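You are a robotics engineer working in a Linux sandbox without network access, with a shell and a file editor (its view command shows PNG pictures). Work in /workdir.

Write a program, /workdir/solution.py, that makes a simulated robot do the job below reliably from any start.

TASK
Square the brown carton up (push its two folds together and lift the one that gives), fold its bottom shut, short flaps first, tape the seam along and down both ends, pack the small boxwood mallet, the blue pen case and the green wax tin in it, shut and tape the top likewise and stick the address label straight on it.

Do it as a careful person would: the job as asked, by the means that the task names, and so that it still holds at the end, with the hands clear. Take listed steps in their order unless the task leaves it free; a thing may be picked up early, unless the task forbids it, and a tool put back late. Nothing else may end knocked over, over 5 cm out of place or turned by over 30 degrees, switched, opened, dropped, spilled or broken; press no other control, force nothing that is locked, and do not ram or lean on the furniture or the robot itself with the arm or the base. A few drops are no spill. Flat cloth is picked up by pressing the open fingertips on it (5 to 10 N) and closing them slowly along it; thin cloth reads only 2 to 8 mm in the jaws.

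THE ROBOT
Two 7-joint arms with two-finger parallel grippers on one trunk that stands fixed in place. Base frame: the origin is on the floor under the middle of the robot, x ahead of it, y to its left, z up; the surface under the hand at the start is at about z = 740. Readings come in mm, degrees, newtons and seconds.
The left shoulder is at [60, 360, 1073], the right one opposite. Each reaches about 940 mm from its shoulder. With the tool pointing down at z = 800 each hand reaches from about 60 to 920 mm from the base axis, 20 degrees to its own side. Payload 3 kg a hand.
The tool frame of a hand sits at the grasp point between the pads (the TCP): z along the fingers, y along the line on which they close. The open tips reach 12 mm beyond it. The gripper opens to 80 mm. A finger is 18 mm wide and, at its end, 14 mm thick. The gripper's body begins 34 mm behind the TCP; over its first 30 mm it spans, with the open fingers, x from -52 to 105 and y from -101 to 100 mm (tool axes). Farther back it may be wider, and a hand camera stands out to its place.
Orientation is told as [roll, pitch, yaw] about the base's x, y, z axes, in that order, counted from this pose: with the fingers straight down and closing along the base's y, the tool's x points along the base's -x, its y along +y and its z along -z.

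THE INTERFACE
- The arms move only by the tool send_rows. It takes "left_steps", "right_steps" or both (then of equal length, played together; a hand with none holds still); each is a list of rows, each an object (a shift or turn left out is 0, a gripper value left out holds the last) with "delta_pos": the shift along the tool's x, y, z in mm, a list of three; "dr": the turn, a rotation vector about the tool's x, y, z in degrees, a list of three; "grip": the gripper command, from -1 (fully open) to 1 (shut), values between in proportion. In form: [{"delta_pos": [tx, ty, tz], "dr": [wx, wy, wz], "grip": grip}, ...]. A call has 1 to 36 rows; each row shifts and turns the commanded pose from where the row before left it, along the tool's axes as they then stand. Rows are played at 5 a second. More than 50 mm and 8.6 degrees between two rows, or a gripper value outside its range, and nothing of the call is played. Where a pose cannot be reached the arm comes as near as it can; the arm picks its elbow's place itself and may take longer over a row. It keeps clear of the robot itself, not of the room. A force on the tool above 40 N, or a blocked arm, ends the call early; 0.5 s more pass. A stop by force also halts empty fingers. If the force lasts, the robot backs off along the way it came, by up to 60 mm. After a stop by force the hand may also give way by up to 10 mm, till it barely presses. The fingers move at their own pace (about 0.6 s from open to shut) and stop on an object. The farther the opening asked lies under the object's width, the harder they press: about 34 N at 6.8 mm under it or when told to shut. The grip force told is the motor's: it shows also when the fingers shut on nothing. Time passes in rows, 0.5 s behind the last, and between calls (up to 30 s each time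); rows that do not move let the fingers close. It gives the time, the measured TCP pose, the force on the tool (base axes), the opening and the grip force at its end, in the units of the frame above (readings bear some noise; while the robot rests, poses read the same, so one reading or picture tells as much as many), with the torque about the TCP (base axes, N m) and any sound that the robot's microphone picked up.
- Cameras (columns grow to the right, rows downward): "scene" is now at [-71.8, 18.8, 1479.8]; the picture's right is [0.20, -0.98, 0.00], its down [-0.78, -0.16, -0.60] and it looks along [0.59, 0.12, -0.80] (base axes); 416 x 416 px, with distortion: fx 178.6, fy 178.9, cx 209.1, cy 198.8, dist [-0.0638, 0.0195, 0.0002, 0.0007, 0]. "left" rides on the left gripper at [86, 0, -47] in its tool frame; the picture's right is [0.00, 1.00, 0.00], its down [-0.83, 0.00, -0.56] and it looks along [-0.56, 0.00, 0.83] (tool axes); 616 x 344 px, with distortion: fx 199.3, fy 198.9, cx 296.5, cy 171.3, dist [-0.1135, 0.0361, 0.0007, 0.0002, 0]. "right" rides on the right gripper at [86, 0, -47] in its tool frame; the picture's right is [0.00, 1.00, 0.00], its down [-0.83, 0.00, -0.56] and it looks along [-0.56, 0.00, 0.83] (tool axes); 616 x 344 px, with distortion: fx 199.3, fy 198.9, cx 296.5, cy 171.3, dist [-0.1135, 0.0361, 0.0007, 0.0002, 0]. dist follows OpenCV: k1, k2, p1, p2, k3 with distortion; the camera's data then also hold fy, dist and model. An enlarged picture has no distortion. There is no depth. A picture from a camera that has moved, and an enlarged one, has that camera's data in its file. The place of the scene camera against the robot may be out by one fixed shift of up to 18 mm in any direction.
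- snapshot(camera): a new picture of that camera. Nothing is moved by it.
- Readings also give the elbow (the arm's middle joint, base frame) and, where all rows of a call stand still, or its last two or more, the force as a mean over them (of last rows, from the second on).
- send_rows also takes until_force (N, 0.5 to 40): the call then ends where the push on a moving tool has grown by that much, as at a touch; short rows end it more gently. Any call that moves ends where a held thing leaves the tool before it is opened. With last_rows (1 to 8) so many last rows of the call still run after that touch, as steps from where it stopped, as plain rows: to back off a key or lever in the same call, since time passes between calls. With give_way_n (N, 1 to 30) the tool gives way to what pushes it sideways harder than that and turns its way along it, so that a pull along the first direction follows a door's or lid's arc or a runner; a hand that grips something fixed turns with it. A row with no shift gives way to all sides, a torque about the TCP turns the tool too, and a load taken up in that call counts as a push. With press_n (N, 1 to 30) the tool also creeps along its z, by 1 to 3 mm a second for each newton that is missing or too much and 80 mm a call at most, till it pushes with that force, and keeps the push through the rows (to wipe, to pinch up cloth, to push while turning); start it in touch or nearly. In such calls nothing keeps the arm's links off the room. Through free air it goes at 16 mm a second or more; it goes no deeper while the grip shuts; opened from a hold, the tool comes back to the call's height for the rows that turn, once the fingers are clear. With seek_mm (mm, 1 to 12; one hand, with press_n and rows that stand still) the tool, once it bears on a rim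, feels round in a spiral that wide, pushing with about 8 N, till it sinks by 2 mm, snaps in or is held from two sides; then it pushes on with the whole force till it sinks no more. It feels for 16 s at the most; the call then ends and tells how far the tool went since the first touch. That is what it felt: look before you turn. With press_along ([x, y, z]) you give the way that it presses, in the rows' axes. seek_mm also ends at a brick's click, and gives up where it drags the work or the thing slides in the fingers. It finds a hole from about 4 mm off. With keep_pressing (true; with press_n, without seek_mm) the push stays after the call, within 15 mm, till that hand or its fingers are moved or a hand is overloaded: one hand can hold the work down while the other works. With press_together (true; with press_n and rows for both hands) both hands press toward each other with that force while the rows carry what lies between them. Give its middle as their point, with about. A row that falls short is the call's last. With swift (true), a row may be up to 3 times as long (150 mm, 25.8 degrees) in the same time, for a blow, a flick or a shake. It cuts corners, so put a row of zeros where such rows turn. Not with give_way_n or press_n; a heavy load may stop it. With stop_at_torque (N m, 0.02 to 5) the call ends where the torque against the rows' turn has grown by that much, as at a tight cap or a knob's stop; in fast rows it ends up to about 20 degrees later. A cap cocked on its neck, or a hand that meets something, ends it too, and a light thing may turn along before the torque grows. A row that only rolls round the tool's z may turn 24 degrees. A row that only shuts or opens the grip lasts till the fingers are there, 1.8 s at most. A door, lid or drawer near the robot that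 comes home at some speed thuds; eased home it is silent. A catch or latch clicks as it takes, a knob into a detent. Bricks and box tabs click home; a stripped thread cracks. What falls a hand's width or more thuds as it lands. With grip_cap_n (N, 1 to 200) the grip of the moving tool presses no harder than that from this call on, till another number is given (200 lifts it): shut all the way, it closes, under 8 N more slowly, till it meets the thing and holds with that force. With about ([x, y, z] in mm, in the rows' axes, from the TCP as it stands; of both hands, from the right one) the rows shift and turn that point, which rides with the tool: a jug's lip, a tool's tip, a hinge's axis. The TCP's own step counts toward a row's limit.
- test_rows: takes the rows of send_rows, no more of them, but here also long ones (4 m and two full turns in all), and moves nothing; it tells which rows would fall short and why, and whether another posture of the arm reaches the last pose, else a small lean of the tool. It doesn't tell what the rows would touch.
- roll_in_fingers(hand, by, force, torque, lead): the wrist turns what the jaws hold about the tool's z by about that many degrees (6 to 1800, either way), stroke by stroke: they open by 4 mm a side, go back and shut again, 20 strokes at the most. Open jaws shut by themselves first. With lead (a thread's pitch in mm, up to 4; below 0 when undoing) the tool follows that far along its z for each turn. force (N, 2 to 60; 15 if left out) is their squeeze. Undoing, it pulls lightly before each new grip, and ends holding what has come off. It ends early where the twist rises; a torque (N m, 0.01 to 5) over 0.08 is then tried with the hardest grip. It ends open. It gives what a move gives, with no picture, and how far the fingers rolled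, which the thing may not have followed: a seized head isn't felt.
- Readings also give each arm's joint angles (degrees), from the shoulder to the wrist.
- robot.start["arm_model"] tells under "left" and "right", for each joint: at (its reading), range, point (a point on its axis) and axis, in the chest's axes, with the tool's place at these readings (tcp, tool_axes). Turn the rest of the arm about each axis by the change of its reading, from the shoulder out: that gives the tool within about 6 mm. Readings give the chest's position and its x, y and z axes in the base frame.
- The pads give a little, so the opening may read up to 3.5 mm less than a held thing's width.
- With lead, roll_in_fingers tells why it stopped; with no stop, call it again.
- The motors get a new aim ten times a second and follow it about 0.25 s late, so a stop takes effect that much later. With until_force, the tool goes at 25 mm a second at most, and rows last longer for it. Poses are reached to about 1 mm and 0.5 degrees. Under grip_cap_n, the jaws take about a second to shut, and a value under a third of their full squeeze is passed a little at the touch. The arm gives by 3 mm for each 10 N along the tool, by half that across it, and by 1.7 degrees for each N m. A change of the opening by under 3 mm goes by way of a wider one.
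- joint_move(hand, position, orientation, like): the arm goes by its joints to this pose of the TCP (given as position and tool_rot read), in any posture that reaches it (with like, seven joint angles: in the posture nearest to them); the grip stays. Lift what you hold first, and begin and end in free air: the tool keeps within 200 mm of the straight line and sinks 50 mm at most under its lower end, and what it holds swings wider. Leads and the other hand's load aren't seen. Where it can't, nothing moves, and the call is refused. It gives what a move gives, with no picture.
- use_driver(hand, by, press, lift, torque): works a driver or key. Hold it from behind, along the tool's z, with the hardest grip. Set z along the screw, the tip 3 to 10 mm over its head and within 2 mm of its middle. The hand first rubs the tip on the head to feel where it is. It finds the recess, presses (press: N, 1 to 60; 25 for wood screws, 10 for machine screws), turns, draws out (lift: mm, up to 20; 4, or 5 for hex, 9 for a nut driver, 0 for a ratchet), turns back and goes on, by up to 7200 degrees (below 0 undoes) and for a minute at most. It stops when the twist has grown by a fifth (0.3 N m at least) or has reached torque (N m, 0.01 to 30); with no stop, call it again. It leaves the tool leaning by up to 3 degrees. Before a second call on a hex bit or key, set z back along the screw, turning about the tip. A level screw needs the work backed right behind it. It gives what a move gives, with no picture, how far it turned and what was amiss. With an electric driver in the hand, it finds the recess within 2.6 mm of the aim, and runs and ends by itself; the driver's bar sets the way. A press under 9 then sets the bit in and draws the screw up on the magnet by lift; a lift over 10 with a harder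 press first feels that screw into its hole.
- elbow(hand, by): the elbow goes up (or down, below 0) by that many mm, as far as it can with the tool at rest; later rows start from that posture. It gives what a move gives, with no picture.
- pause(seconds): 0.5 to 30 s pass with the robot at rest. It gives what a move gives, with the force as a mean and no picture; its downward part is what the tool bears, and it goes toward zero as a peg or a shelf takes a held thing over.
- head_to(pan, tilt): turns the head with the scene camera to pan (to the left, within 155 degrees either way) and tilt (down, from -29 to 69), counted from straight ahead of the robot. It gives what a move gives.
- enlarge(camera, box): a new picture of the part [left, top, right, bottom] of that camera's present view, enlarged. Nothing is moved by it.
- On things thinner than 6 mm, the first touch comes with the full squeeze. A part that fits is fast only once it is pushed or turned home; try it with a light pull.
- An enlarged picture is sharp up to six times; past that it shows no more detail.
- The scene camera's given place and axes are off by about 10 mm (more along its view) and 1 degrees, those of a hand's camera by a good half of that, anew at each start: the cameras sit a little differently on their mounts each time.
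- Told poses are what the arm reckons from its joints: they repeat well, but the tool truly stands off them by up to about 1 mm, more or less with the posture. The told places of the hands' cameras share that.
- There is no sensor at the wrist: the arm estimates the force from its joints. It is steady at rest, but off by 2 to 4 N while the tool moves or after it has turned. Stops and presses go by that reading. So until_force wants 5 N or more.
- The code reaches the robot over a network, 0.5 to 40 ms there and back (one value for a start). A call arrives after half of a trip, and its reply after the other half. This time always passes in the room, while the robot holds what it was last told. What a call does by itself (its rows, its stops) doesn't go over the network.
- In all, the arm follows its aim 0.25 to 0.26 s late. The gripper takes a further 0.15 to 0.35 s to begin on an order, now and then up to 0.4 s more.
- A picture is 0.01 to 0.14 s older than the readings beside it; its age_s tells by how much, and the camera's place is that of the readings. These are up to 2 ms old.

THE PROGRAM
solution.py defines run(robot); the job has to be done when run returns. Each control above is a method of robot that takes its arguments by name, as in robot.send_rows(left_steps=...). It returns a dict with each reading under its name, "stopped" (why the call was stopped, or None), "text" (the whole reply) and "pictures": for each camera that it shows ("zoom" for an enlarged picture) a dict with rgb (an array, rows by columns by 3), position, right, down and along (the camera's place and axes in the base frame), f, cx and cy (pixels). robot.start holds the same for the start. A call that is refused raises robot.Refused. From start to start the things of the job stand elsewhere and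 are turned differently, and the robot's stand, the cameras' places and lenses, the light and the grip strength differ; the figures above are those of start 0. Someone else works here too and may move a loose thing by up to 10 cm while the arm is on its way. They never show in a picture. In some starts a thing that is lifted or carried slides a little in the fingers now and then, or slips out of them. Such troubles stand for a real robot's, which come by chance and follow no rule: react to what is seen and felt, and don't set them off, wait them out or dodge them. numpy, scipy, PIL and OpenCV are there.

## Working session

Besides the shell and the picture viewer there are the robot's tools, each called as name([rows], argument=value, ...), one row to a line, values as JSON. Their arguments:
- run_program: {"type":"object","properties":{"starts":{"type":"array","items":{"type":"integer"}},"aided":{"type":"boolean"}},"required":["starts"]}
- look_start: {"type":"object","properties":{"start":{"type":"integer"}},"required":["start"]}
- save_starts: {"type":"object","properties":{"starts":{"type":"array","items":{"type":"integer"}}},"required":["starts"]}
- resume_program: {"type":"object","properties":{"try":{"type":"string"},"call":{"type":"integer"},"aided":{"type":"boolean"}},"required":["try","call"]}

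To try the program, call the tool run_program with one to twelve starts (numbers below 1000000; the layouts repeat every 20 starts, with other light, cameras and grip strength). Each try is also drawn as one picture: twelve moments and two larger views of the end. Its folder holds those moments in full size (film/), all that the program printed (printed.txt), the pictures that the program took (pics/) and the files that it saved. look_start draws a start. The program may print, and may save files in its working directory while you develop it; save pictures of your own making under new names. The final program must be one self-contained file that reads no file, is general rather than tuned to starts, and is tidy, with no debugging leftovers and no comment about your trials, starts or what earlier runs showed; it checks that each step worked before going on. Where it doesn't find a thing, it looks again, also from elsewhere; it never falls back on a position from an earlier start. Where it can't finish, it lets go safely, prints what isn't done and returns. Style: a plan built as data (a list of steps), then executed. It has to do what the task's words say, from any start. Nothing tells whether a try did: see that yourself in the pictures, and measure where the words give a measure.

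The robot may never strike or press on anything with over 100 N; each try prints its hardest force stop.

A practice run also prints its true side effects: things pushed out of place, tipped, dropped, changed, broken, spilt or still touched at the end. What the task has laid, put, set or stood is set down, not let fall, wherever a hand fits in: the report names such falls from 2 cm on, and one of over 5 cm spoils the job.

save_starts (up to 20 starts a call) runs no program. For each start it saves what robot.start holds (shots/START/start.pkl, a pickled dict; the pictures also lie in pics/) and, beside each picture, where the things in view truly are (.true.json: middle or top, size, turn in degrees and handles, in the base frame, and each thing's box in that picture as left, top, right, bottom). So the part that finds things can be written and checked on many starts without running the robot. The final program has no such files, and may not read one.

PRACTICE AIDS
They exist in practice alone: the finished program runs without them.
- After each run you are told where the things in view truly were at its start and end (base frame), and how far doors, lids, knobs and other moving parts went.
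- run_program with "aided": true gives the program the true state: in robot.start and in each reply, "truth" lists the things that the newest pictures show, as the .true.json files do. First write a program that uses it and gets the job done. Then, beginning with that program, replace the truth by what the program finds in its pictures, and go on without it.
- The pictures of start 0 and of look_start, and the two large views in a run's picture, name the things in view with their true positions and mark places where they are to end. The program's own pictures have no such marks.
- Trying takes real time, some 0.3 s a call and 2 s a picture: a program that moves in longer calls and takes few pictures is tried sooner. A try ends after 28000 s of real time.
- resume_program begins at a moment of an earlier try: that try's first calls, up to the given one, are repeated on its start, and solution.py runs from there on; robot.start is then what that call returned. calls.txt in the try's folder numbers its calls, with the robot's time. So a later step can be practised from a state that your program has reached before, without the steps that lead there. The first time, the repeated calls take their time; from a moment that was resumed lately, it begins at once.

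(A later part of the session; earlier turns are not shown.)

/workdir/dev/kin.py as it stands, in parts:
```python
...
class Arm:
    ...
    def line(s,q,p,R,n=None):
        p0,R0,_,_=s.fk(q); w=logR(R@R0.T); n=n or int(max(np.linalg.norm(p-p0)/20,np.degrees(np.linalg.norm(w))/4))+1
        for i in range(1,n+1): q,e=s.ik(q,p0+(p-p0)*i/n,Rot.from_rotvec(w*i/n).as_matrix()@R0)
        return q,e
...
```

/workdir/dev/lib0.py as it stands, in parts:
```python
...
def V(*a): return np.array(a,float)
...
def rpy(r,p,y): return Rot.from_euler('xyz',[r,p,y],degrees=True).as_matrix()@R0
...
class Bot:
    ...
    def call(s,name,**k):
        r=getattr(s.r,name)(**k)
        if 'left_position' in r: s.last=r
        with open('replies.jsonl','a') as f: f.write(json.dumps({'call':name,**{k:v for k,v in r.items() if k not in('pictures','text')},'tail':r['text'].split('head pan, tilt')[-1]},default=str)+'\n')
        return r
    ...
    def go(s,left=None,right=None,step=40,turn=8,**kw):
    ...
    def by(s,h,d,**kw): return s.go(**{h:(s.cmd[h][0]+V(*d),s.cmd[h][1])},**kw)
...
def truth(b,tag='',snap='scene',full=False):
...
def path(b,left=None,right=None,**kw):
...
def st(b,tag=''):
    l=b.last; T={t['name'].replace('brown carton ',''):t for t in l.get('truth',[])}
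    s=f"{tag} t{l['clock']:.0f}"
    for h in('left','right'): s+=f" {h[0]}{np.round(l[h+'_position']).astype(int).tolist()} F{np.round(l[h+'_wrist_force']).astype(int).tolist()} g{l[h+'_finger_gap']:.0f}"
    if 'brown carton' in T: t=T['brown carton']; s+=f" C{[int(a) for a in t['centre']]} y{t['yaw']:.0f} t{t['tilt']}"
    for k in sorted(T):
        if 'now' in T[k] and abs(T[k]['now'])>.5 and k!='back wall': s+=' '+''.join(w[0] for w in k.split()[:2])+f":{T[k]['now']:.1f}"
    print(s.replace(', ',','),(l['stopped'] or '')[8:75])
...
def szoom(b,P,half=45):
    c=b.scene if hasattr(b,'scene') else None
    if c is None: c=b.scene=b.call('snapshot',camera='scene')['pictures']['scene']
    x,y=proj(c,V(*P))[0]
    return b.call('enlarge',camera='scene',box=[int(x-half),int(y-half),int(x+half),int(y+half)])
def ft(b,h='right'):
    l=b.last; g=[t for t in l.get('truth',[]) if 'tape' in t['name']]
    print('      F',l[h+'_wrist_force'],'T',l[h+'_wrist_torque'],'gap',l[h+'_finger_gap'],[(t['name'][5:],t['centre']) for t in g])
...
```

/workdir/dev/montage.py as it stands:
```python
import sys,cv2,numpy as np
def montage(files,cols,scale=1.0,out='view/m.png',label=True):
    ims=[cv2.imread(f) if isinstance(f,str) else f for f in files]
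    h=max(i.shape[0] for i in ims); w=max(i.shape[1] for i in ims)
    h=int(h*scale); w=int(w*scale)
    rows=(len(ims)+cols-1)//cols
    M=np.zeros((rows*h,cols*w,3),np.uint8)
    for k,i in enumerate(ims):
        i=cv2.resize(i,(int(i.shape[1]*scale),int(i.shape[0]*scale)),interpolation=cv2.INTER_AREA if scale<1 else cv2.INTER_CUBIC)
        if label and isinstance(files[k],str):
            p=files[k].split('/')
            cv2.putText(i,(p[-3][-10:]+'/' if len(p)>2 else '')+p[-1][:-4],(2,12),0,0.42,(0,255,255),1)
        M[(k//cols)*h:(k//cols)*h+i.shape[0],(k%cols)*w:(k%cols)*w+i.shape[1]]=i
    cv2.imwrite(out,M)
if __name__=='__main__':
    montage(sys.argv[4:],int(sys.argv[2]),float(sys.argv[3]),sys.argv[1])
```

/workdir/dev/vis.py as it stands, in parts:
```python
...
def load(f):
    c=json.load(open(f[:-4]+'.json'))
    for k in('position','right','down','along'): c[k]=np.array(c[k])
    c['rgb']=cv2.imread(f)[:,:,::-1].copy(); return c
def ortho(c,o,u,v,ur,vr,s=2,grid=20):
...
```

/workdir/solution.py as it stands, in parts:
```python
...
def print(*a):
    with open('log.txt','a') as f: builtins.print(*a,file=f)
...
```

```bash
cd /workdir; cat dev/out dev/last dev/kin.py dev/vis.py; sed -n '/^def run/,$p' runs/014_start0/solution.py
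```

```text
#!/bin/bash
cd /workdir; date; R=$(dev/last); sed "s/\.0\b//g" $R/log.txt | cut -c1-${2:-220}; tail -1 $R/calls.txt; ls $R/pics/*zoom.png >/dev/null 2>&1 && python3 dev/montage.py view/m.png ${1:-3} 1 $R/pics/*zoom.png
#!/bin/bash
ls -d /workdir/runs/* | sort -V | tail -${1:-1}
import numpy as np, pickle
from scipy.spatial.transform import Rotation as Rot
def rodr(a,t):
    K=np.array([[0,-a[2],a[1]],[a[2],0,-a[0]],[-a[1],a[0],0]]); return np.eye(3)+np.sin(t)*K+(1-np.cos(t))*K@K
def logR(R):
    v=np.array([R[2,1]-R[1,2],R[0,2]-R[2,0],R[1,0]-R[0,1]])/2; s=np.linalg.norm(v); c=(np.trace(R)-1)/2
    return v*np.arctan2(s,c)/s if s>1e-9 else v
class Arm:
    def __init__(s,m,chest=(0,0,1073)):
        s.at=np.array(m['at']); s.rng=np.array(m['range']); s.pt=np.array(m['point'])+chest
        s.ax=np.array(m['axis']); s.ax/=np.linalg.norm(s.ax,axis=1)[:,None]
        s.tcp=np.array(m['tcp'])+chest; s.R=Rot.from_matrix(np.array(m['tool_axes']).T).as_matrix()
    def fk(s,q):
        R=np.eye(3); t=np.zeros(3); P=[];A=[]
        for i in range(7):
            P.append(R@s.pt[i]+t); A.append(R@s.ax[i])
            r=rodr(s.ax[i],np.radians(q[i]-s.at[i])); t=t+R@(s.pt[i]-r@s.pt[i]); R=R@r
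        return R@s.tcp+t,R@s.R,np.array(P),np.array(A)
    def jac(s,q):
        p,R,P,A=s.fk(q); return p,R,np.vstack([np.cross(A,p-P).T/1000,A.T])
    def ik(s,q,p,R,it=30,bias=None):
        q=np.array(q,float)
        for i in range(it):
            p0,R0,J=s.jac(q); e=np.r_[(p-p0)/1000,logR(R@R0.T)]
            if np.abs(e).max()<1e-4: break
            free=np.ones(7)
            for k in range(3):
                Jf=J*free; d=np.degrees(Jf.T@np.linalg.solve(Jf@Jf.T+1e-5*np.eye(6),e))
                d*=min(1,8/max(np.abs(d).max(),1e-9))
                bad=((q+d<s.rng[:,0])|(q+d>s.rng[:,1]))&(free>0)
                if not bad.any(): break
                free[bad]=0
            q=np.clip(q+d,s.rng[:,0],s.rng[:,1])
        return q,np.linalg.norm(e[:3])*1000+np.degrees(np.linalg.norm(e[3:]))
    def line(s,q,p,R,n=None):
        p0,R0,_,_=s.fk(q); w=logR(R@R0.T); n=n or int(max(np.linalg.norm(p-p0)/20,np.degrees(np.linalg.norm(w))/4))+1
        for i in range(1,n+1): q,e=s.ik(q,p0+(p-p0)*i/n,Rot.from_rotvec(w*i/n).as_matrix()@R0)
        return q,e
    def margin(s,q): return np.minimum(q-s.rng[:,0],s.rng[:,1]-q)
S=pickle.load(open('/workdir/shots/0/start.pkl','rb'))
ARM={h:Arm(S['arm_model'][h]) for h in('left','right')}
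import sys; sys.path.insert(0,'/workdir/dev')
import numpy as np, cv2, json
from lib0 import proj,V,unit,rot,rpy
def load(f):
    c=json.load(open(f[:-4]+'.json'))
    for k in('position','right','down','along'): c[k]=np.array(c[k])
    c['rgb']=cv2.imread(f)[:,:,::-1].copy(); return c
def ortho(c,o,u,v,ur,vr,s=2,grid=20):
    us=np.arange(ur[0],ur[1],1/s); vs=np.arange(vr[1],vr[0],-1/s)
    U,W=np.meshgrid(us,vs); P=V(*o)+U.reshape(-1,1)*V(*u)+W.reshape(-1,1)*V(*v)
    q=proj(c,P).astype(np.float32).reshape(len(vs),len(us),2)
    im=cv2.remap(c['rgb'][:,:,::-1].copy(),q[...,0],q[...,1],cv2.INTER_CUBIC)
    if grid:
        ov=im.copy()
        for a in range(int(np.ceil(ur[0]/grid))*grid,ur[1],grid):
            x=int((a-ur[0])*s); cv2.line(ov,(x,0),(x,im.shape[0]),(0,255,0) if a else (0,0,255),1)
        for a in range(int(np.ceil(vr[0]/grid))*grid,vr[1],grid):
            y=int((vr[1]-a)*s); cv2.line(ov,(0,y),(im.shape[1],y),(0,255,0) if a else (0,0,255),1)
        im=cv2.addWeighted(im,.75,ov,.25,0)
        for a in range(int(np.ceil(ur[0]/grid))*grid,ur[1],grid): cv2.putText(im,str(a),(int((a-ur[0])*s)+1,10),0,.35,(0,255,255),1)
        for a in range(int(np.ceil(vr[0]/grid))*grid,vr[1],grid): cv2.putText(im,str(a),(1,int((vr[1]-a)*s)-1),0,.35,(0,255,255),1)
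    return im
def ray(c,px):
    px=np.atleast_2d(np.array(px,float))
    K=np.array([[c['f'],0,c['cx']],[0,c.get('fy',c['f']),c['cy']],[0,0,1]])
    n=cv2.undistortPoints(px.reshape(-1,1,2),K,np.array(c.get('dist',[0]*5),float)).reshape(-1,2)
    return n[:,:1]*c['right']+n[:,1:]*c['down']+c['along']
def onz(c,px,z):
    d=ray(c,px); return c['position']+d*((z-c['position'][2])/d[:,2:])
def tri(obs):
    A=np.zeros((3,3));B=np.zeros(3)
    for c,px in obs:
        d=unit(ray(c,px)[0]); M=np.eye(3)-np.outer(d,d); A+=M; B+=M@c['position']
    return np.linalg.solve(A,B)
def run(robot):
    b=Bot(robot)
    RL=rpy(0,0,-90); RR=rpy(0,0,90)
    b.go(left=(V(410,130,850),RL,-.5),right=(V(410,-312,850),RR,-.5))
    b.go(left=(V(410,130,753),RL),right=(V(410,-312,753.5),RR),step=20)
    b.by('right',(0,25,0),step=2,until_force=6); st(b,'touch')
    b.cmd['left']=b.pose('left')
    pl=V(410,b.cmd['left'][0][1],753); pr=V(410,b.cmd['right'][0][1],753.5); s=V(0,9,0); m=V(80,0,0)
    b.go(left=(pl-s/4,RL),right=(pr+s/4,RR),step=3)
    pl+=m; pr+=m
    b.go(left=(pl-s/4,RL),right=(pr+s/4,RR),step=20); st(b,'mv')
    b.go(left=(pl-s,RL),right=(pr+s,RR),step=2); st(b,'sq')
    def sq(th): return s*np.interp(th,[4,12,30],[1,.4,.1])
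    def fold(th):
        t=np.radians(th); back=max(0,43-56/np.tan(t),43-94/np.tan(t))
        return (pr+V(0,170-170*np.cos(t)-3*np.sin(t)-back,170*np.sin(t)-6-np.interp(th,[8,60],[0,5]))+sq(th),RR)
    for A in([2.5,3,3.5,4,5,6],[7,8,10,12,14,17,20],range(23,70,3),range(71,101,3)):
        path(b,right=[fold(t) for t in A],left=[(pl-sq(t),RL) for t in A]); st(b,A[-1])
    b.call('pause',seconds=1); st(b); b.call('pause',seconds=20); st(b); J(b)
    path(b,right=[(fold(t)[0]+V(0,-5,0),RR) for t in range(95,40,-4)]); st(b)
    b.go(left=(pl+V(0,10,60),RL),right=(b.cmd['right'][0]+V(0,-50,10),RR)); st(b)
    b.go(left=(V(480,300,1050),RL),right=(V(400,-250,1000),RR)); st(b)
    T=truth(b); c=V(*T['back bottom flap']['pivot']); h=c[2]-740; yg=(c[1]+T['inside']['top'][1])/2; xp=c[0]+51+136
    def Gp(psi): t=np.radians(psi); return V(xp-262*np.cos(t)+h*np.sin(t),yg,740+262*np.sin(t)+h*np.cos(t))
    R=rot((0,1,0),-45)@RR
    b.go(right=(Gp(0)+V(-30,0,-15)-R[:,1]*40-R[:,2]*30,R,-1)); st(b); J(b)
    b.go(right=(Gp(0)+V(-30,0,-15)-R[:,1]*40,R),step=15)
    b.go(right=(Gp(0)+V(-5,0,-15)-R[:,1]*40,R),step=10); st(b,'hook'); J(b)
    path(b,right=[(Gp(a)-R[:,1]*np.interp(a,[10,45],[40,6]),R,np.interp(a,[10,45],[-1,.7])) for a in range(0,46,3)]); st(b)
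    b.go(right=(Gp(45),R,1)); st(b,'pinch')
    b.call('snapshot',camera='scene')
    path(b,right=[(Gp(a)+V(-(a-45)*3,0,min(10,a-45)),rot((0,1,0),a-90)@RR) for a in range(48,91,3)]); st(b); J(b)
    b.by('right',(0,0,-10),step=3); st(b)
    truth(b,full=True)
```

View /workdir/start0/pics/000_scene.png

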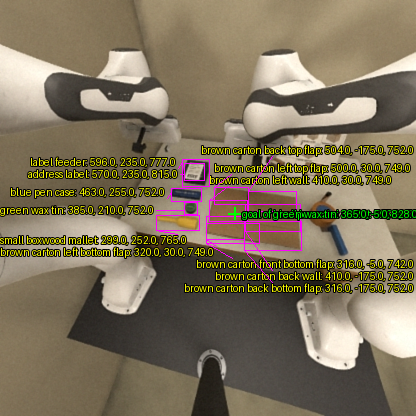

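```bash
cd /workdir; ls view runs/004_start0 runs/004_start0/pics runs/017_start0 runs/017_start0/film; cat shots/0/pics/000_scene.true.json | python3 -c "
import json,sys
for t in json.load(sys.stdin): print(t)
" 2>/dev/null || cat shots/0/pics/000_scene.true.json; sed -n '/^def run/,$p' runs/017_start0/solution.py; cat runs/017_start0/log.txt | cut -c1-220
```

```text
runs/004_start0:
calls.txt
film
film.png
pics
printed.txt
solution.py

runs/004_start0/pics:
000_left.json
000_left.png
000_right.json
000_right.png
000_scene.json
000_scene.png
002_zoom.json
002_zoom.png
005_zoom.json
005_zoom.png
007_zoom.json
007_zoom.png
009_zoom.json
009_zoom.png
013_zoom.json
013_zoom.png
015_zoom.json
015_zoom.png
019_zoom.json
019_zoom.png
022_zoom.json
022_zoom.png
025_zoom.json
025_zoom.png

runs/017_start0:
calls.txt
film
film.png
log.txt
pics
printed.txt
replies.jsonl
solution.py

runs/017_start0/film:
00_63s.png
01_69s.png
02_69s.png
03_74s.png
04_80s.png
05_80s.png
06_87s.png
07_87s.png
08_89s.png
09_95s.png
10_95s.png
11_99s.png

view:
a.png
m.png
time_s
things
def run(robot):
    b=Bot(robot)
    b.by('left',(0,70,70)); b.go(right=(b.cmd['right'][0],rpy(0,0,90),1)); st(b)
    T=truth(b); Z=V(0,0,1)
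    def fr():
        T={t['name'].replace('brown carton ',''):t for t in b.last['truth']}
        f=T['left bottom flap']; return V(*f['pivot']),unit(V(*f['axis'])*[1,1,0]),f['now'],T['left wall']['now']
    H,ax,ph0,th0=fr(); K=H+85*ax
    def pin(th,ph,up=0):
        Q=rot(Z,th-th0); a=Q@ax; F=rot(a,ph); R=F@np.c_[a,np.cross(Z,a),Z]@rpy(0,22,0)
        return K-105*a+F@Z*(65+up),R
    b.go(left=pin(th0,ph0,70)+(0,)); b.go(left=pin(th0,ph0)); b.go(left=pin(th0,ph0)+(1,)); st(b)
    b.go(left=pin(90,ph0),step=10,turn=4); b.call('pause',seconds=1); st(b); ft(b,'left')
    for A in([10,15,20],[25,30,35],[40,45,50]):
        path(b,left=[pin(90,a) for a in A+[A[-1]]*3]); st(b,A[-1]); ft(b,'left'); J(b)
    szoom(b,K,60)
    b.go(left=pin(90,45,10)+(-.3,)); b.go(left=pin(90,30,80)); st(b)
    b.call('pause',seconds=5); st(b)
    H,ax,ph0,th0=fr(); B=K; e1=V(0,1,0); e2=V(1,0,0)
    def hand(sg,ph,out=0,up=0):
        th=np.radians(np.interp(ph,[ph0,60],[th0,90])); f=np.radians(ph); r=65
        s=np.sin(th)*e2-np.cos(th)*e1; n=-sg*(np.sin(th)*e1+np.cos(th)*e2)
        P=K-s*115+n*(r*np.sin(f)-3.5*np.cos(f)-out)+Z*(r*np.cos(f)+3.5*np.sin(f)+up)
        R=rot((1,0,0),-sg*15)@rpy(0,22,0)
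        return P-R@V(0,-sg*np.interp(ph,[65,85],[13,-13]),15),R,1
    b.go(left=hand(1,ph0,15,70)); b.go(left=hand(1,ph0,15)); b.call('pause',seconds=1); st(b); ft(b,'left')
    for A in(range(int(ph0),51,5),range(55,71,5),range(75,91,5),range(95,111,5)):
        path(b,left=[hand(1,a) for a in list(A)+[A[-1]]*3]); st(b,A[-1]); ft(b,'left')
        if A[-1] in(90,): szoom(b,K,60); J(b)
    for A in(range(105,89,-5),range(85,69,-5),range(65,29,-5)):
        path(b,left=[hand(1,a) for a in list(A)+[A[-1]]*3]); st(b,A[-1]); ft(b,'left')
    b.by('left',(0,40,60)); b.call('pause',seconds=10); st(b)
    szoom(b,K,60)
 t89 l[435,133,1050] F[0,1,1] g0 r[564,-137,996] F[0,0,4] g3 C[394,-27,881] y-90 t91 bb:0.8 ft:1.2 lb:8.6 lt:-1.0 lw:75.9 rw:75.9 
 C[394.0, -27.0, 881.0] y-90.0 t91 bb:0.8 bw:104.1 fb:0.1 ft:1.2 lb:8.6 lt:-1.0 lw:75.9 rb:0.1 rt:0.1 rw:75.9 
 t92 l[458,70,990] F[-1,-1,1] g3 r[563,-137,996] F[-1,-2,4] g3 C[394,-28,880] y-90 t91 bb:0.7 ft:1.2 lb:8.9 lt:-1.0 lw:76.4 rw:76.4 
 t95 l[458,44,990] F[-1,0,0] g3 r[564,-137,996] F[-1,-2,5] g3 C[389,-69,880] y-90 t91 bb:0.7 ft:1.2 lb:8.9 lt:-1.0 lw:90.4 rw:90.4 
      F [-1.4, 0.5, 0.3] T [0.05, -0.01, -0.08] gap 3.2 []
20 t99 l[458,31,987] F[-2,0,2] g3 r[564,-137,996] F[-1,0,4] g3 C[389,-71,880] y-90 t91 bb:0.7 ft:1.2 lb:19.4 lt:-1.0 lw:90.7 rw:90.7 
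      F [-1.7, -0.1, 1.7] T [0.0, -0.24, -0.18] gap 3.2 []
       q l[-20,41,72,104,-31,94,68] e[300,363,1294] r[-12,7,36,123,-5,52,-62] e[172,-334,1379]
   RESYNC left 17.5 15.1
35 t99 l[458,31,987] F[-1,0,1] g3 r[564,-137,996] F[-1,-1,4] g3 C[389,-71,880] y-90 t91 bb:0.7 ft:1.2 lb:19.4 lt:-1.0 lw:90.7 rw:90.7 
      F [-1.0, 0.4, 0.8] T [0.01, -0.16, -0.08] gap 3.2 []
       q l[-20,41,72,104,-31,94,68] e[300,363,1294] r[-12,7,36,123,-5,52,-62] e[172,-334,1379]
```

```bash
cd /workdir; python3 dev/montage.py view/a.png 3 1 runs/004_start0/pics/*zoom.png; python3 -c "
import json
for t in json.load(open('shots/0/pics/000_scene.true.json'))['things']: print(t)
"
```

```text
{'name': 'brown carton', 'centre': [410.0, -5.0, 742.0], 'size': [240.0, 101.0, 4.0], 'yaw': -90.0, 'tilt': 0, 'foot_top_z': [740.0, 743.0]}
{'name': 'small boxwood mallet', 'centre': [299.0, 252.0, 765.0], 'size': [54.0, 54.0, 195.0], 'yaw': 0.0, 'tilt': 91, 'foot_top_z': [732.0, 798.0], 'box': [156, 215, 199, 230]}
{'name': 'brown carton inside', 'top': [365.0, -5.0, 828.0], 'size': [228.0, 158.0], 'yaw': -90.0}
{'name': 'blue pen case', 'centre': [463.0, 255.0, 752.0], 'size': [150.0, 40.0, 24.0], 'yaw': -88.0, 'tilt': 0, 'foot_top_z': [740.0, 764.0], 'box': [171, 188, 201, 201]}
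{'name': 'green wax tin', 'centre': [385.0, 210.0, 752.0], 'size': [56.0, 56.0, 24.0], 'yaw': -90.0, 'tilt': 0, 'foot_top_z': [740.0, 764.0], 'box': [184, 202, 197, 214]}
{'name': 'address label', 'centre': [570.0, 235.0, 815.0], 'size': [76.0, 114.0, 0.0], 'yaw': -90.0, 'tilt': 0, 'foot_top_z': [814.0, 816.0], 'box': [184, 163, 204, 180]}
{'name': 'brown carton left wall', 'centre': [410.0, 30.0, 749.0], 'moves': 'turns', 'axis': [-1.0, 0.0, 0.0], 'pivot': [410.0, -55.0, 750.0], 'now': 2.0, 'shut_open': [90.0, 0.0], 'box': [209, 200, 247, 221]}
{'name': 'brown carton left bottom flap', 'centre': [320.0, 30.0, 749.0], 'handles': [[285.0, 3.0, 750.0]], 'moves': 'turns', 'axis': [0.0, -1.0, 0.03], 'pivot': [363.0, 30.0, 749.0], 'now': 0.0, 'shut_open': [90.0, 0.0], 'box': [206, 216, 244, 239]}
{'name': 'brown carton left top flap', 'centre': [500.0, 30.0, 749.0], 'handles': [[535.0, 30.0, 749.0]], 'moves': 'turns', 'axis': [0.0, 1.0, -0.03], 'pivot': [457.0, 30.0, 749.0], 'now': 0.0, 'shut_open': [90.0, 0.0], 'box': [214, 187, 248, 204]}
{'name': 'brown carton front bottom flap', 'centre': [316.0, -5.0, 742.0], 'handles': [[281.0, 34.0, 742.0]], 'moves': 'turns', 'axis': [0.0, 1.0, 0.0], 'pivot': [359.0, -5.0, 742.0], 'now': 0.0, 'shut_open': [90.0, 0.0], 'box': [206, 223, 259, 243]}
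{'name': 'brown carton front top flap', 'centre': [504.0, -5.0, 742.0], 'handles': [[539.0, -5.0, 742.0]], 'moves': 'turns', 'axis': [0.0, -1.0, 0.0], 'pivot': [461.0, -5.0, 742.0], 'now': 0.0, 'shut_open': [90.0, 0.0]}
{'name': 'brown carton back wall', 'centre': [410.0, -175.0, 752.0], 'moves': 'turns', 'axis': [-1.0, 0.0, 0.0], 'pivot': [410.0, -295.0, 750.0], 'now': 178.0, 'shut_open': [90.0, 0.0], 'box': [245, 204, 300, 231]}
{'name': 'label feeder', 'centre': [596.0, 235.0, 777.0], 'size': [120.0, 118.0, 75.0], 'yaw': -90.0, 'tilt': 0, 'foot_top_z': [740.0, 815.0], 'box': [182, 159, 209, 186]}
{'name': 'brown carton back bottom flap', 'centre': [316.0, -175.0, 752.0], 'handles': [[281.0, -214.0, 752.0]], 'moves': 'turns', 'axis': [0.0, -1.0, 0.0], 'pivot': [359.0, -175.0, 752.0], 'now': 0.0, 'shut_open': [90.0, 0.0], 'box': [244, 221, 301, 250]}
{'name': 'brown carton back top flap', 'centre': [504.0, -175.0, 752.0], 'handles': [[539.0, -175.0, 752.0]], 'moves': 'turns', 'axis': [0.0, 1.0, 0.0], 'pivot': [461.0, -175.0, 752.0], 'now': 0.0, 'shut_open': [90.0, 0.0], 'box': [248, 191, 296, 211]}
```

View /workdir/view/a.png

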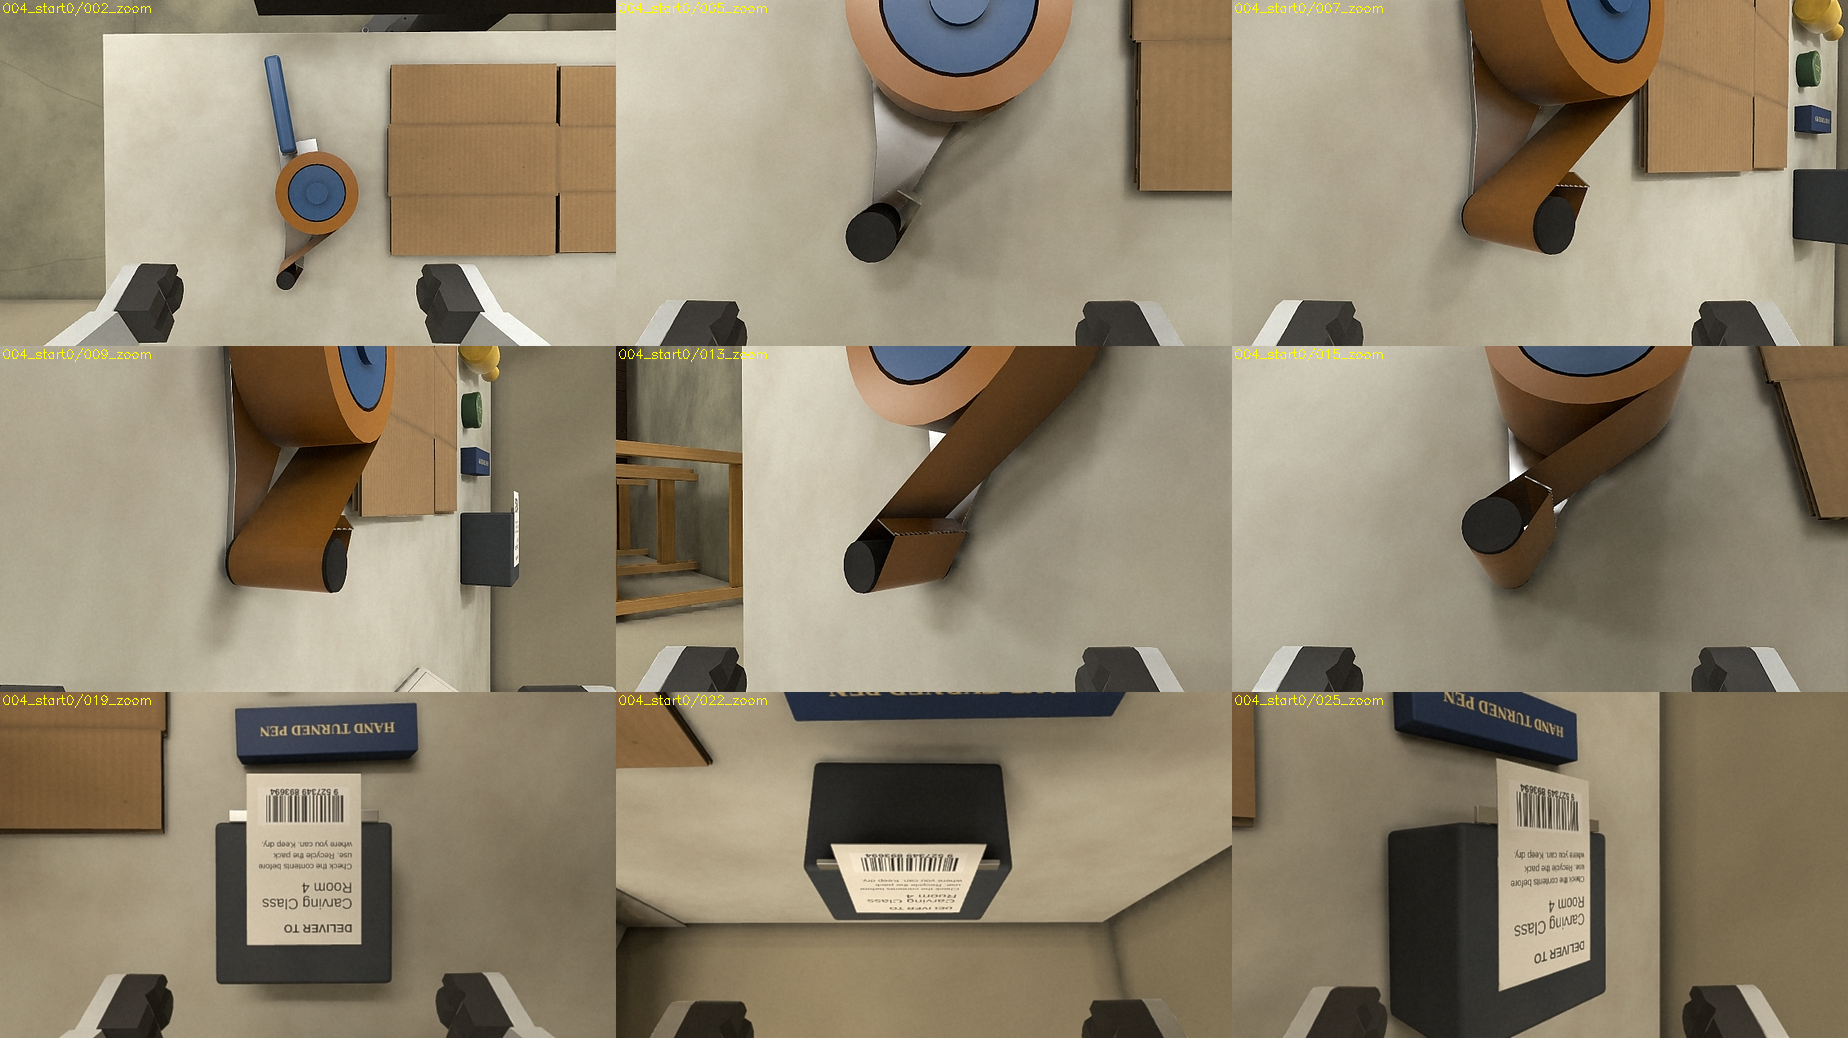

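View /workdir/runs/017_start0/film.png

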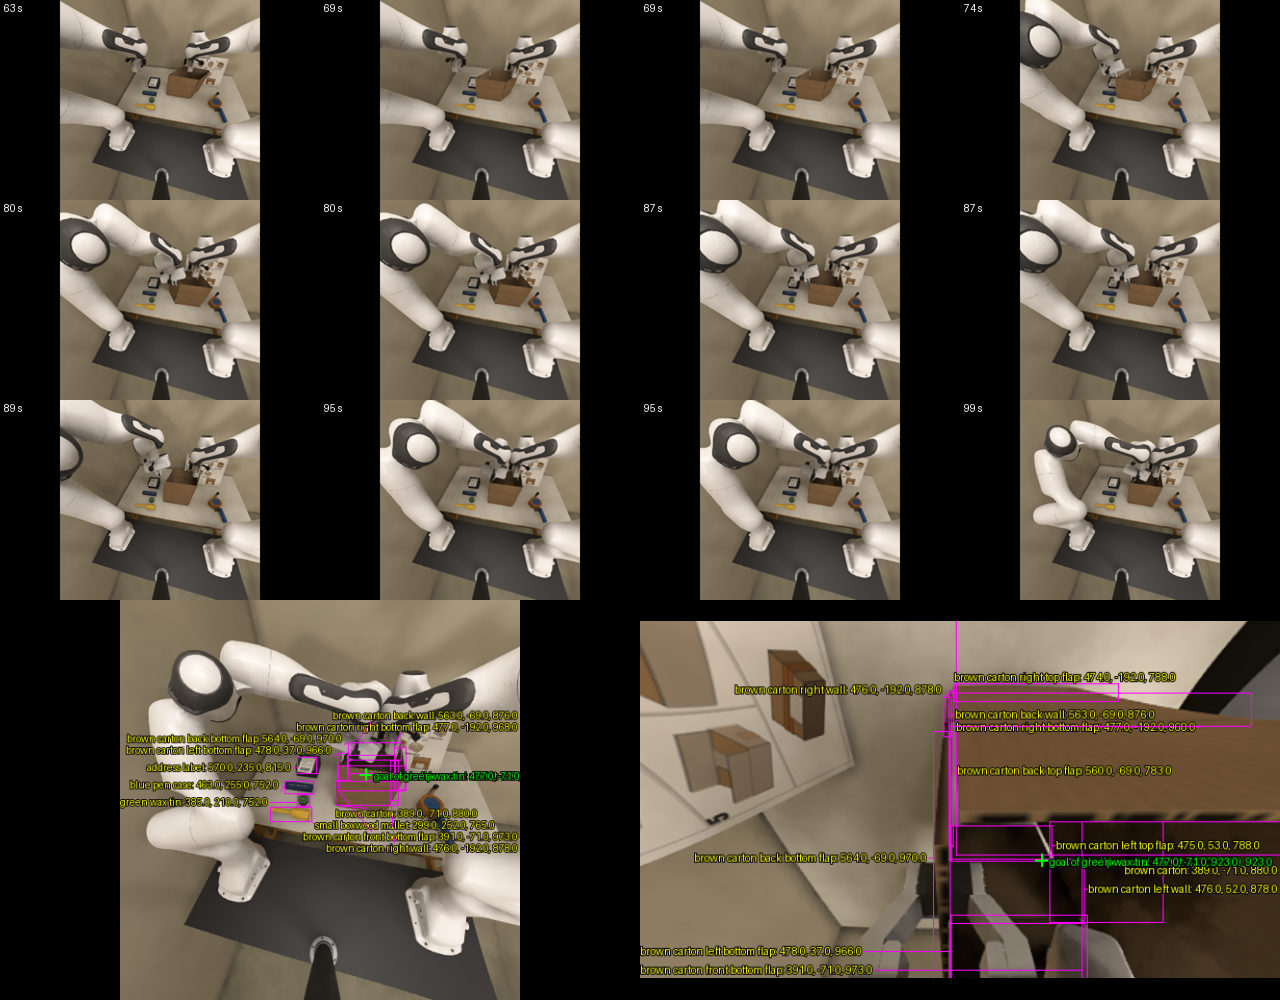

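```bash
cd /workdir; nproc; cat > dev/layouts.py <<'E'
import json,glob,numpy as np,cv2,sys
sys.path.insert(0,'dev')
from vis import *
ims=[]
for s in range(20):
    c=load(f'shots/{s}/pics/000_scene.png')
    im=ortho(c,(0,0,750),(0,-1,0),(1,0,0),(-600,700),(150,1100),s=.36,grid=0)
    for y in range(-600,701,200): cv2.line(im,(int((y+600)*.36),0),(int((y+600)*.36),8),(0,255,255),1)
    for x in range(200,1101,200): cv2.putText(im,str(x),(0,int((1100-x)*.36)),0,.35,(0,255,255),1)
    cv2.drawMarker(im,(int(600*.36),int(600*.36)),(0,255,0),0,8)
    cv2.putText(im,str(s),(420,20),0,.6,(0,0,255),2)
    ims.append(im)
cv2.imwrite('view/a.png',np.vstack([np.hstack(ims[i:i+4]) for i in range(0,20,4)]))
E
python3 dev/layouts.py
```

```text
2
```

View /workdir/view/a.png

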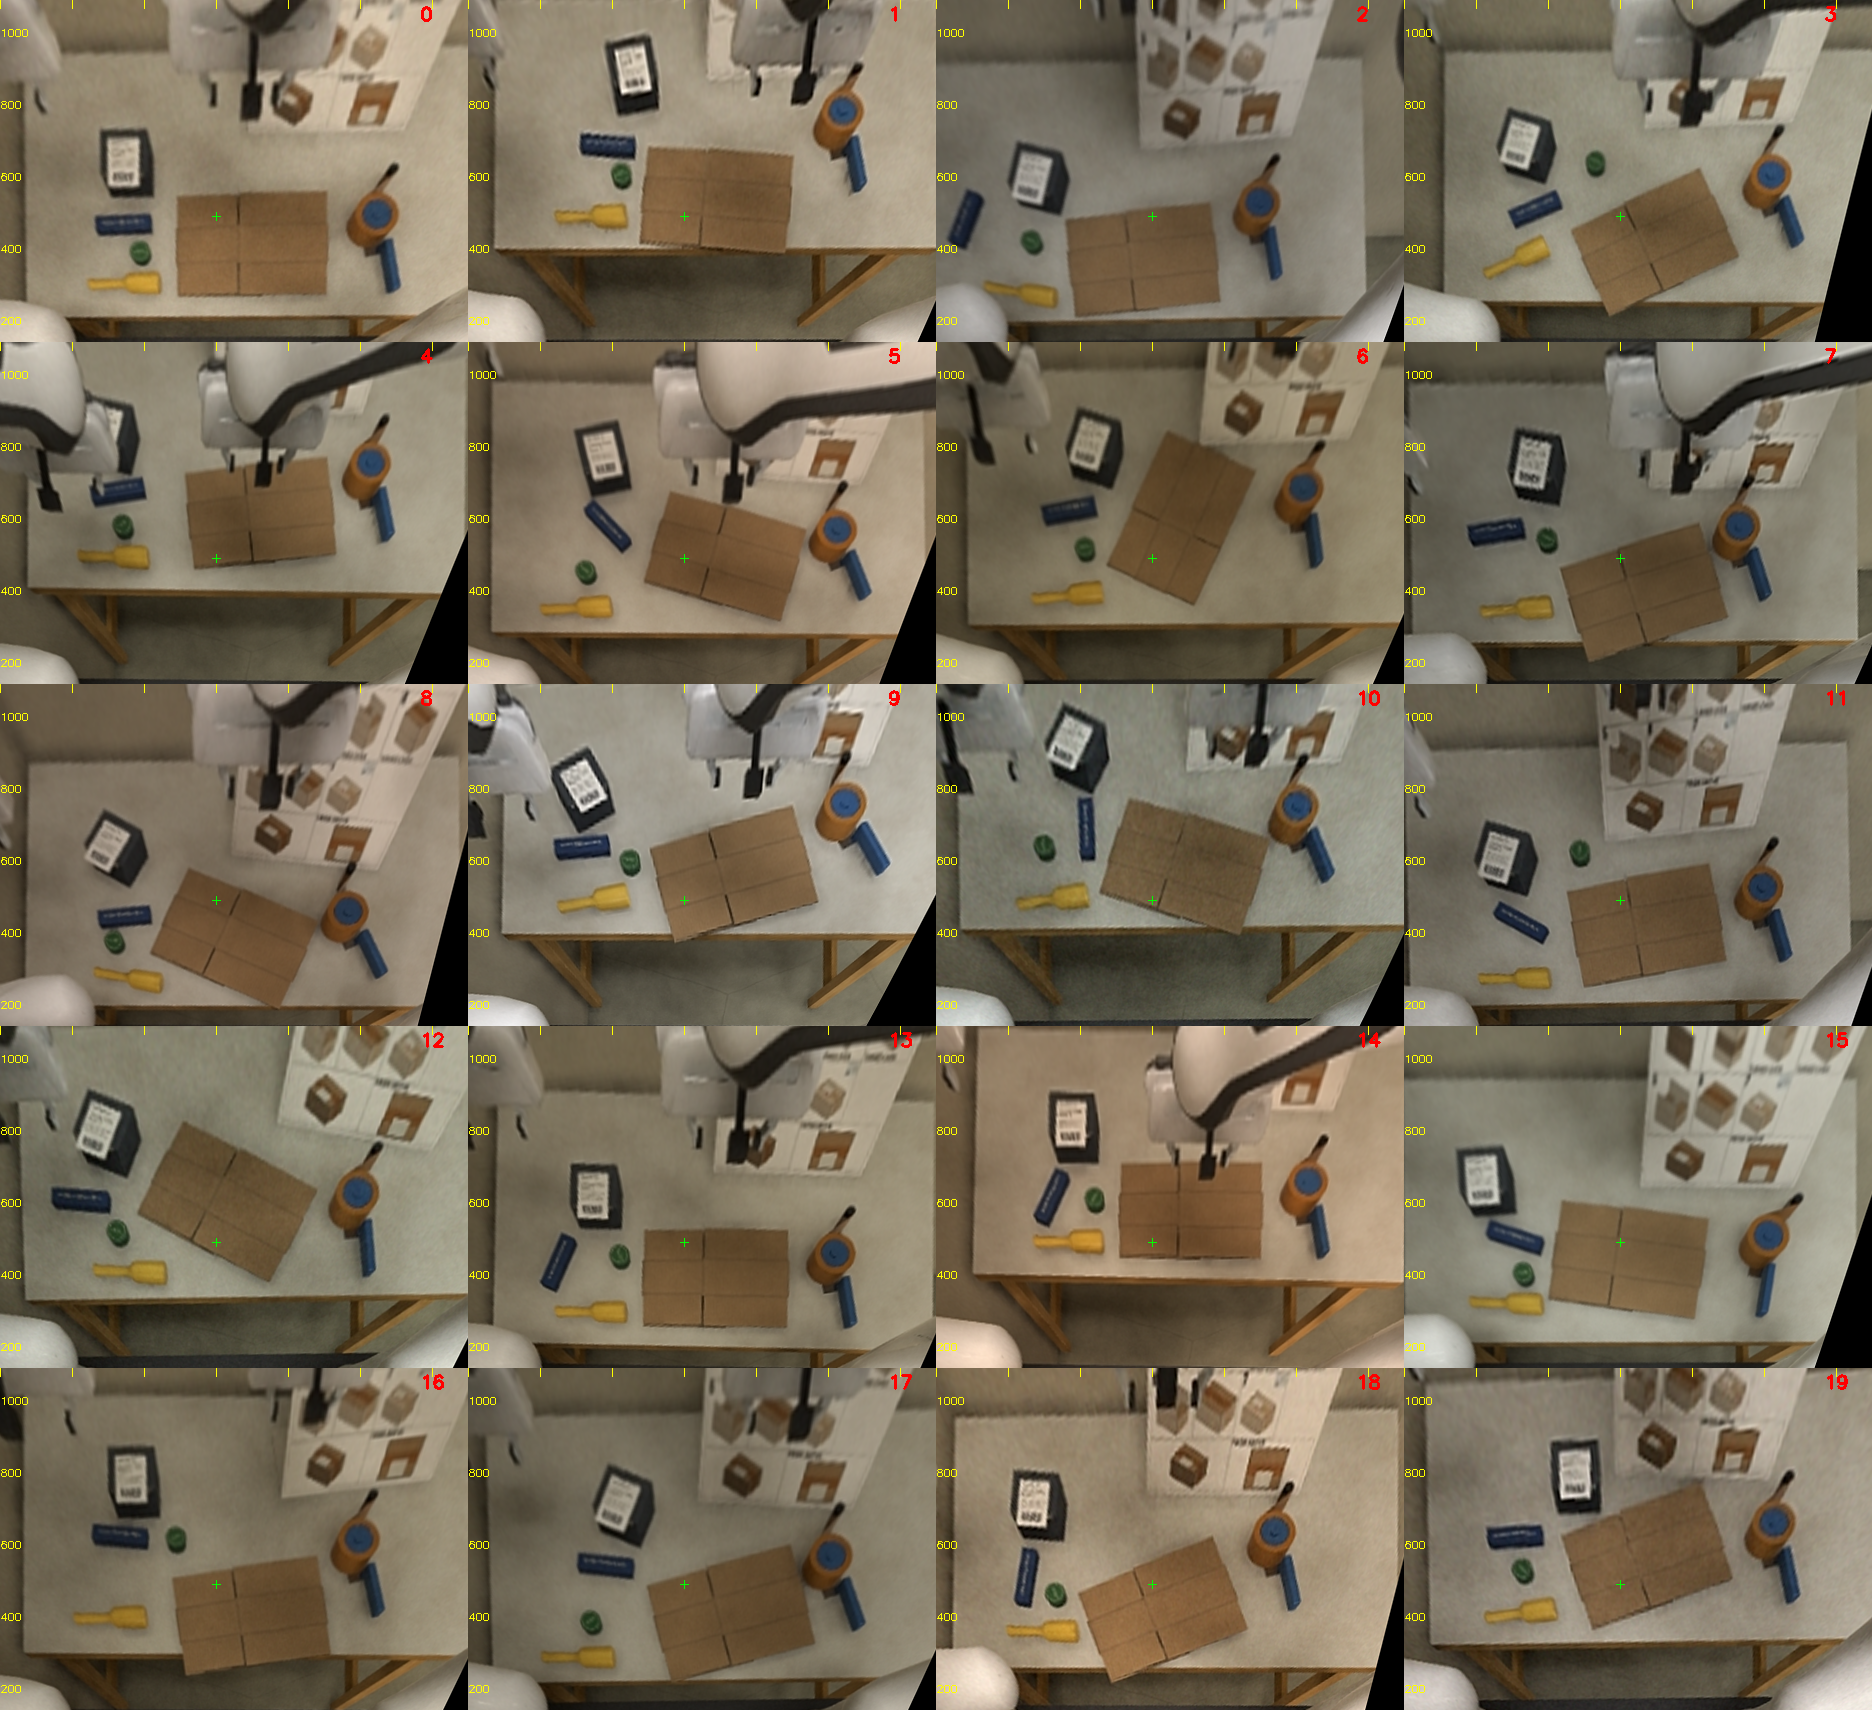

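```bash
cd /workdir; head -16 runs/014_start0/calls.txt | cut -c1-150; head -12 runs/014_start0/log.txt | cut -c1-200
```

```text
1 3.1 s send_rows
2 4.6 s send_rows
3 7.3 s send_rows
4 8.0 s send_rows
5 9.6 s send_rows
6 11.2 s send_rows
7 12.9 s send_rows
8 14.8 s send_rows
9 18.5 s send_rows
10 21.0 s send_rows
11 22.6 s pause
12 43.1 s pause
13 46.4 s send_rows
14 47.3 s send_rows
15 49.4 s send_rows
16 49.5 s snapshot
touch t7 l[409,132,753] F[2,-1,-3] g60 r[410,-297,753] F[-1,-1,-1] g60 C[411,2,742] y-90 t0 lw:2.0 in row 11 (right hand): the force on the tool changed by as much as
mv t10 l[489,131,752] F[2,-1,-3] g60 r[489,-298,753] F[0,1,0] g60 C[491,1,742] y-90 t0 lw:2.0 in row 4 (right hand): the force on the tool passed its limit at 40
sq t11 l[489,132,752] F[2,20,-2] g60 r[490,-296,753] F[-2,-23,2] g60 C[491,3,742] y-90 t0 lw:2.0 
6 t13 l[490,132,752] F[2,18,-2] g60 r[490,-296,765] F[-1,-19,0] g60 C[492,3,742] y-90 t0 lw:6.0 
20 t15 l[490,134,752] F[1,8,0] g60 r[490,-288,804] F[-1,-10,0] g60 C[492,3,744] y-90 t1 lw:16.7 
68 t18 l[491,137,757] F[1,14,6] g60 r[490,-217,900] F[1,-10,2] g60 C[493,-2,744] y-90 t1 lw:59.7 
98 t21 l[490,133,754] F[0,6,1] g60 r[490,-164,912] F[-1,-8,2] g60 C[492,-55,742] y-90 t0 lw:98.8 
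 t23 l[491,133,754] F[2,5,0] g60 r[490,-164,912] F[-1,-6,2] g60 C[492,-55,742] y-90 t0 lw:98.7 
 t43 l[491,133,754] F[2,5,0] g60 r[490,-164,912] F[-1,-6,2] g60 C[492,-55,742] y-90 t0 lw:98.6 
       q l[20,28,6,138,-6,13,-59] e[266,275,1312] r[45,3,-21,142,1,35,-66] e[145,-315,1385]
 t46 l[490,132,753] F[2,-1,-3] g60 r[490,-258,860] F[0,1,2] g60 C[491,-29,742] y-90 t0 lw:55.6 
 t47 l[489,143,812] F[3,-2,-3] g60 r[490,-307,870] F[0,1,1] g60 C[491,-29,742] y-90 t0 lw:41.4 
```

```bash
cd /workdir; cat dev/lib0.py > solution.py; cat >> solution.py <<'E'
def run(robot):
    b=Bot(robot); RL=rpy(0,0,-90); RR=rpy(0,0,90)
    truth(b)
    b.go(right=(V(490,-168,912),RR,-.5),left=(V(490,133,756),RL,-.5)); st(b)
    b.go(right=(V(490,-176,892),RR),step=5); st(b)
    b.by('right',(0,0,-20),step=2,until_force=8); st(b,'palm')
    szoom(b,(490,-100,850),50)
    b.by('left',(0,10,3),step=3); st(b)
    b.by('left',(0,30,60)); b.by('left',(0,150,150)); st(b)
    T=truth(b); th0=T['left wall']['now']; p0=b.cmd['right'][0].copy()
    hy=T['brown carton']['centre'][1]-120
    def P(th):
        t=np.radians(th-90); r=np.interp(th,[th0,105],[(p0[2]-12-742)/np.cos(np.radians(th0-90)),118])
        return V(490,hy+r*np.sin(t)-2*np.cos(t)-9,742+12+r*np.cos(t)+2*np.sin(t))
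    print(p0,P(th0))
    for A in(np.linspace(th0,100,4),[102,104,106,108,110],[112,114,116,118,120],[122,124,126,128],[130,132,133,134]):
        path(b,right=[(P(t),RR) for t in list(A)+[A[-1]]*3]); st(b,A[-1]); ft(b)
    szoom(b,(490,-100,850),50)
    b.call('pause',seconds=20); st(b); ft(b)
    path(b,right=[(P(t)+V(0,-3,3),RR) for t in range(130,100,-3)]); st(b)
    b.by('right',(0,-70,50),step=8); st(b); b.by('right',(0,-50,50))
    for i in range(3): b.call('pause',seconds=10); st(b)
    szoom(b,(490,-100,850),50)
E
```

```text
(no output)
```

resume_program(try="runs/014_start0", call=10, aided=true)

```text
start 0: the program ran to its end; ended at 98 s after 24 calls; force stops 1, the hardest at 40 N; side effects: none; picture: runs/018_start0/film.png
truly, at the start (base frame, mm): brown carton middle [410.0, -5.0, 742.0], turned -90.0 degrees; small boxwood mallet middle [299.0, 252.0, 765.0], turned 0.0 degrees; brown carton inside top [365.0, -5.0, 828.0], turned -90.0 degrees; blue pen case middle [463.0, 255.0, 752.0], turned -88.0 degrees; green wax tin middle [385.0, 210.0, 752.0], turned -90.0 degrees; address label middle [570.0, 235.0, 815.0], turned -90.0 degrees; brown carton left wall middle [410.0, 30.0, 749.0], turned to 2.0 degrees (shut 90.0, open 0.0); brown carton left bottom flap middle [320.0, 30.0, 749.0], turned to 0.0 degrees (shut 90.0, open 0.0); brown carton left top flap middle [500.0, 30.0, 749.0], turned to 0.0 degrees (shut 90.0, open 0.0); brown carton front bottom flap middle [316.0, -5.0, 742.0], turned to 0.0 degrees (shut 90.0, open 0.0); brown carton front top flap middle [504.0, -5.0, 742.0], turned to 0.0 degrees (shut 90.0, open 0.0); brown carton back wall middle [410.0, -175.0, 752.0], turned to 178.0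 degrees (shut 90.0, open 0.0); label feeder middle [596.0, 235.0, 777.0], turned -90.0 degrees; brown carton back bottom flap middle [316.0, -175.0, 752.0], turned to 0.0 degrees (shut 90.0, open 0.0); brown carton back top flap middle [504.0, -175.0, 752.0], turned to 0.0 degrees (shut 90.0, open 0.0)
truly, at the end (base frame, mm): brown carton middle [491.0, -19.0, 742.0], turned -90.0 degrees; small boxwood mallet middle [299.0, 252.0, 765.0], turned 0.0 degrees; brown carton inside top [447.0, -19.0, 828.0], turned -90.0 degrees; blue pen case middle [463.0, 255.0, 752.0], turned -88.0 degrees; green wax tin middle [385.0, 210.0, 752.0], turned -90.0 degrees; address label middle [570.0, 235.0, 815.0], turned -90.0 degrees; brown carton right wall middle [492.0, -163.0, 825.0], turned to 74.8 degrees (shut 90.0, open 0.0); brown carton right bottom flap middle [402.0, -163.0, 825.0], turned to 0.1 degrees (shut 90.0, open 0.0); brown carton right top flap middle [581.0, -162.0, 825.0], turned to 0.0 degrees (shut 90.0, open 0.0); brown carton back wall middle [491.0, -63.0, 910.0], turned to 105.2 degrees (shut 90.0, open 0.0); label feeder middle [596.0, 235.0, 777.0], turned -90.0 degrees; brown carton back bottom flap middle [397.0, -63.0, 910.0], turned to 0.0 degrees (shut 90.0, open 0.0); brown carton back top flap middle [585.0, -63.0, 910.0], turned to 0.0 degrees (shut 90.0, open 0.0); blue tape gun middle [419.0, -416.0, 769.0], turned 10.0 degrees; brown carton left wall middle [491.0, 81.0, 826.0], turned to 74.8 degrees (shut 90.0, open 0.0); brown carton left bottom flap middle [401.0, 81.0, 826.0], turned to -0.0 degrees (shut 90.0, open 0.0)
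truly, parts that move: brown carton left wall turns from 90 (shut) to 0 (open) degrees: 2 at the start, 2 to 125.5 on the way, 74.8 at the end; brown carton left bottom flap turns from 90 (shut) to 0 (open) degrees: 0 at the start, 0 to 0 on the way, -0 at the end; brown carton left top flap turns from 90 (shut) to 0 (open) degrees: 0 at the start, 0 to 0 on the way, -0 at the end; brown carton front bottom flap turns from 90 (shut) to 0 (open) degrees: 0 at the start, 0 to 0.3 on the way, 0.3 at the end; brown carton front top flap turns from 90 (shut) to 0 (open) degrees: 0 at the start, 0 to 0.1 on the way, 0.1 at the end; brown carton back wall turns from 90 (shut) to 0 (open) degrees: 178 at the start, 54.5 to 178 on the way, 105.2 at the end; brown carton back bottom flap turns from 90 (shut) to 0 (open) degrees: 0 at the start, 0 to 0 on the way, 0 at the end; brown carton back top flap turns from 90 (shut) to 0 (open) degrees: 0 at the start, 0 to 0 on the way, 0 at the end
```

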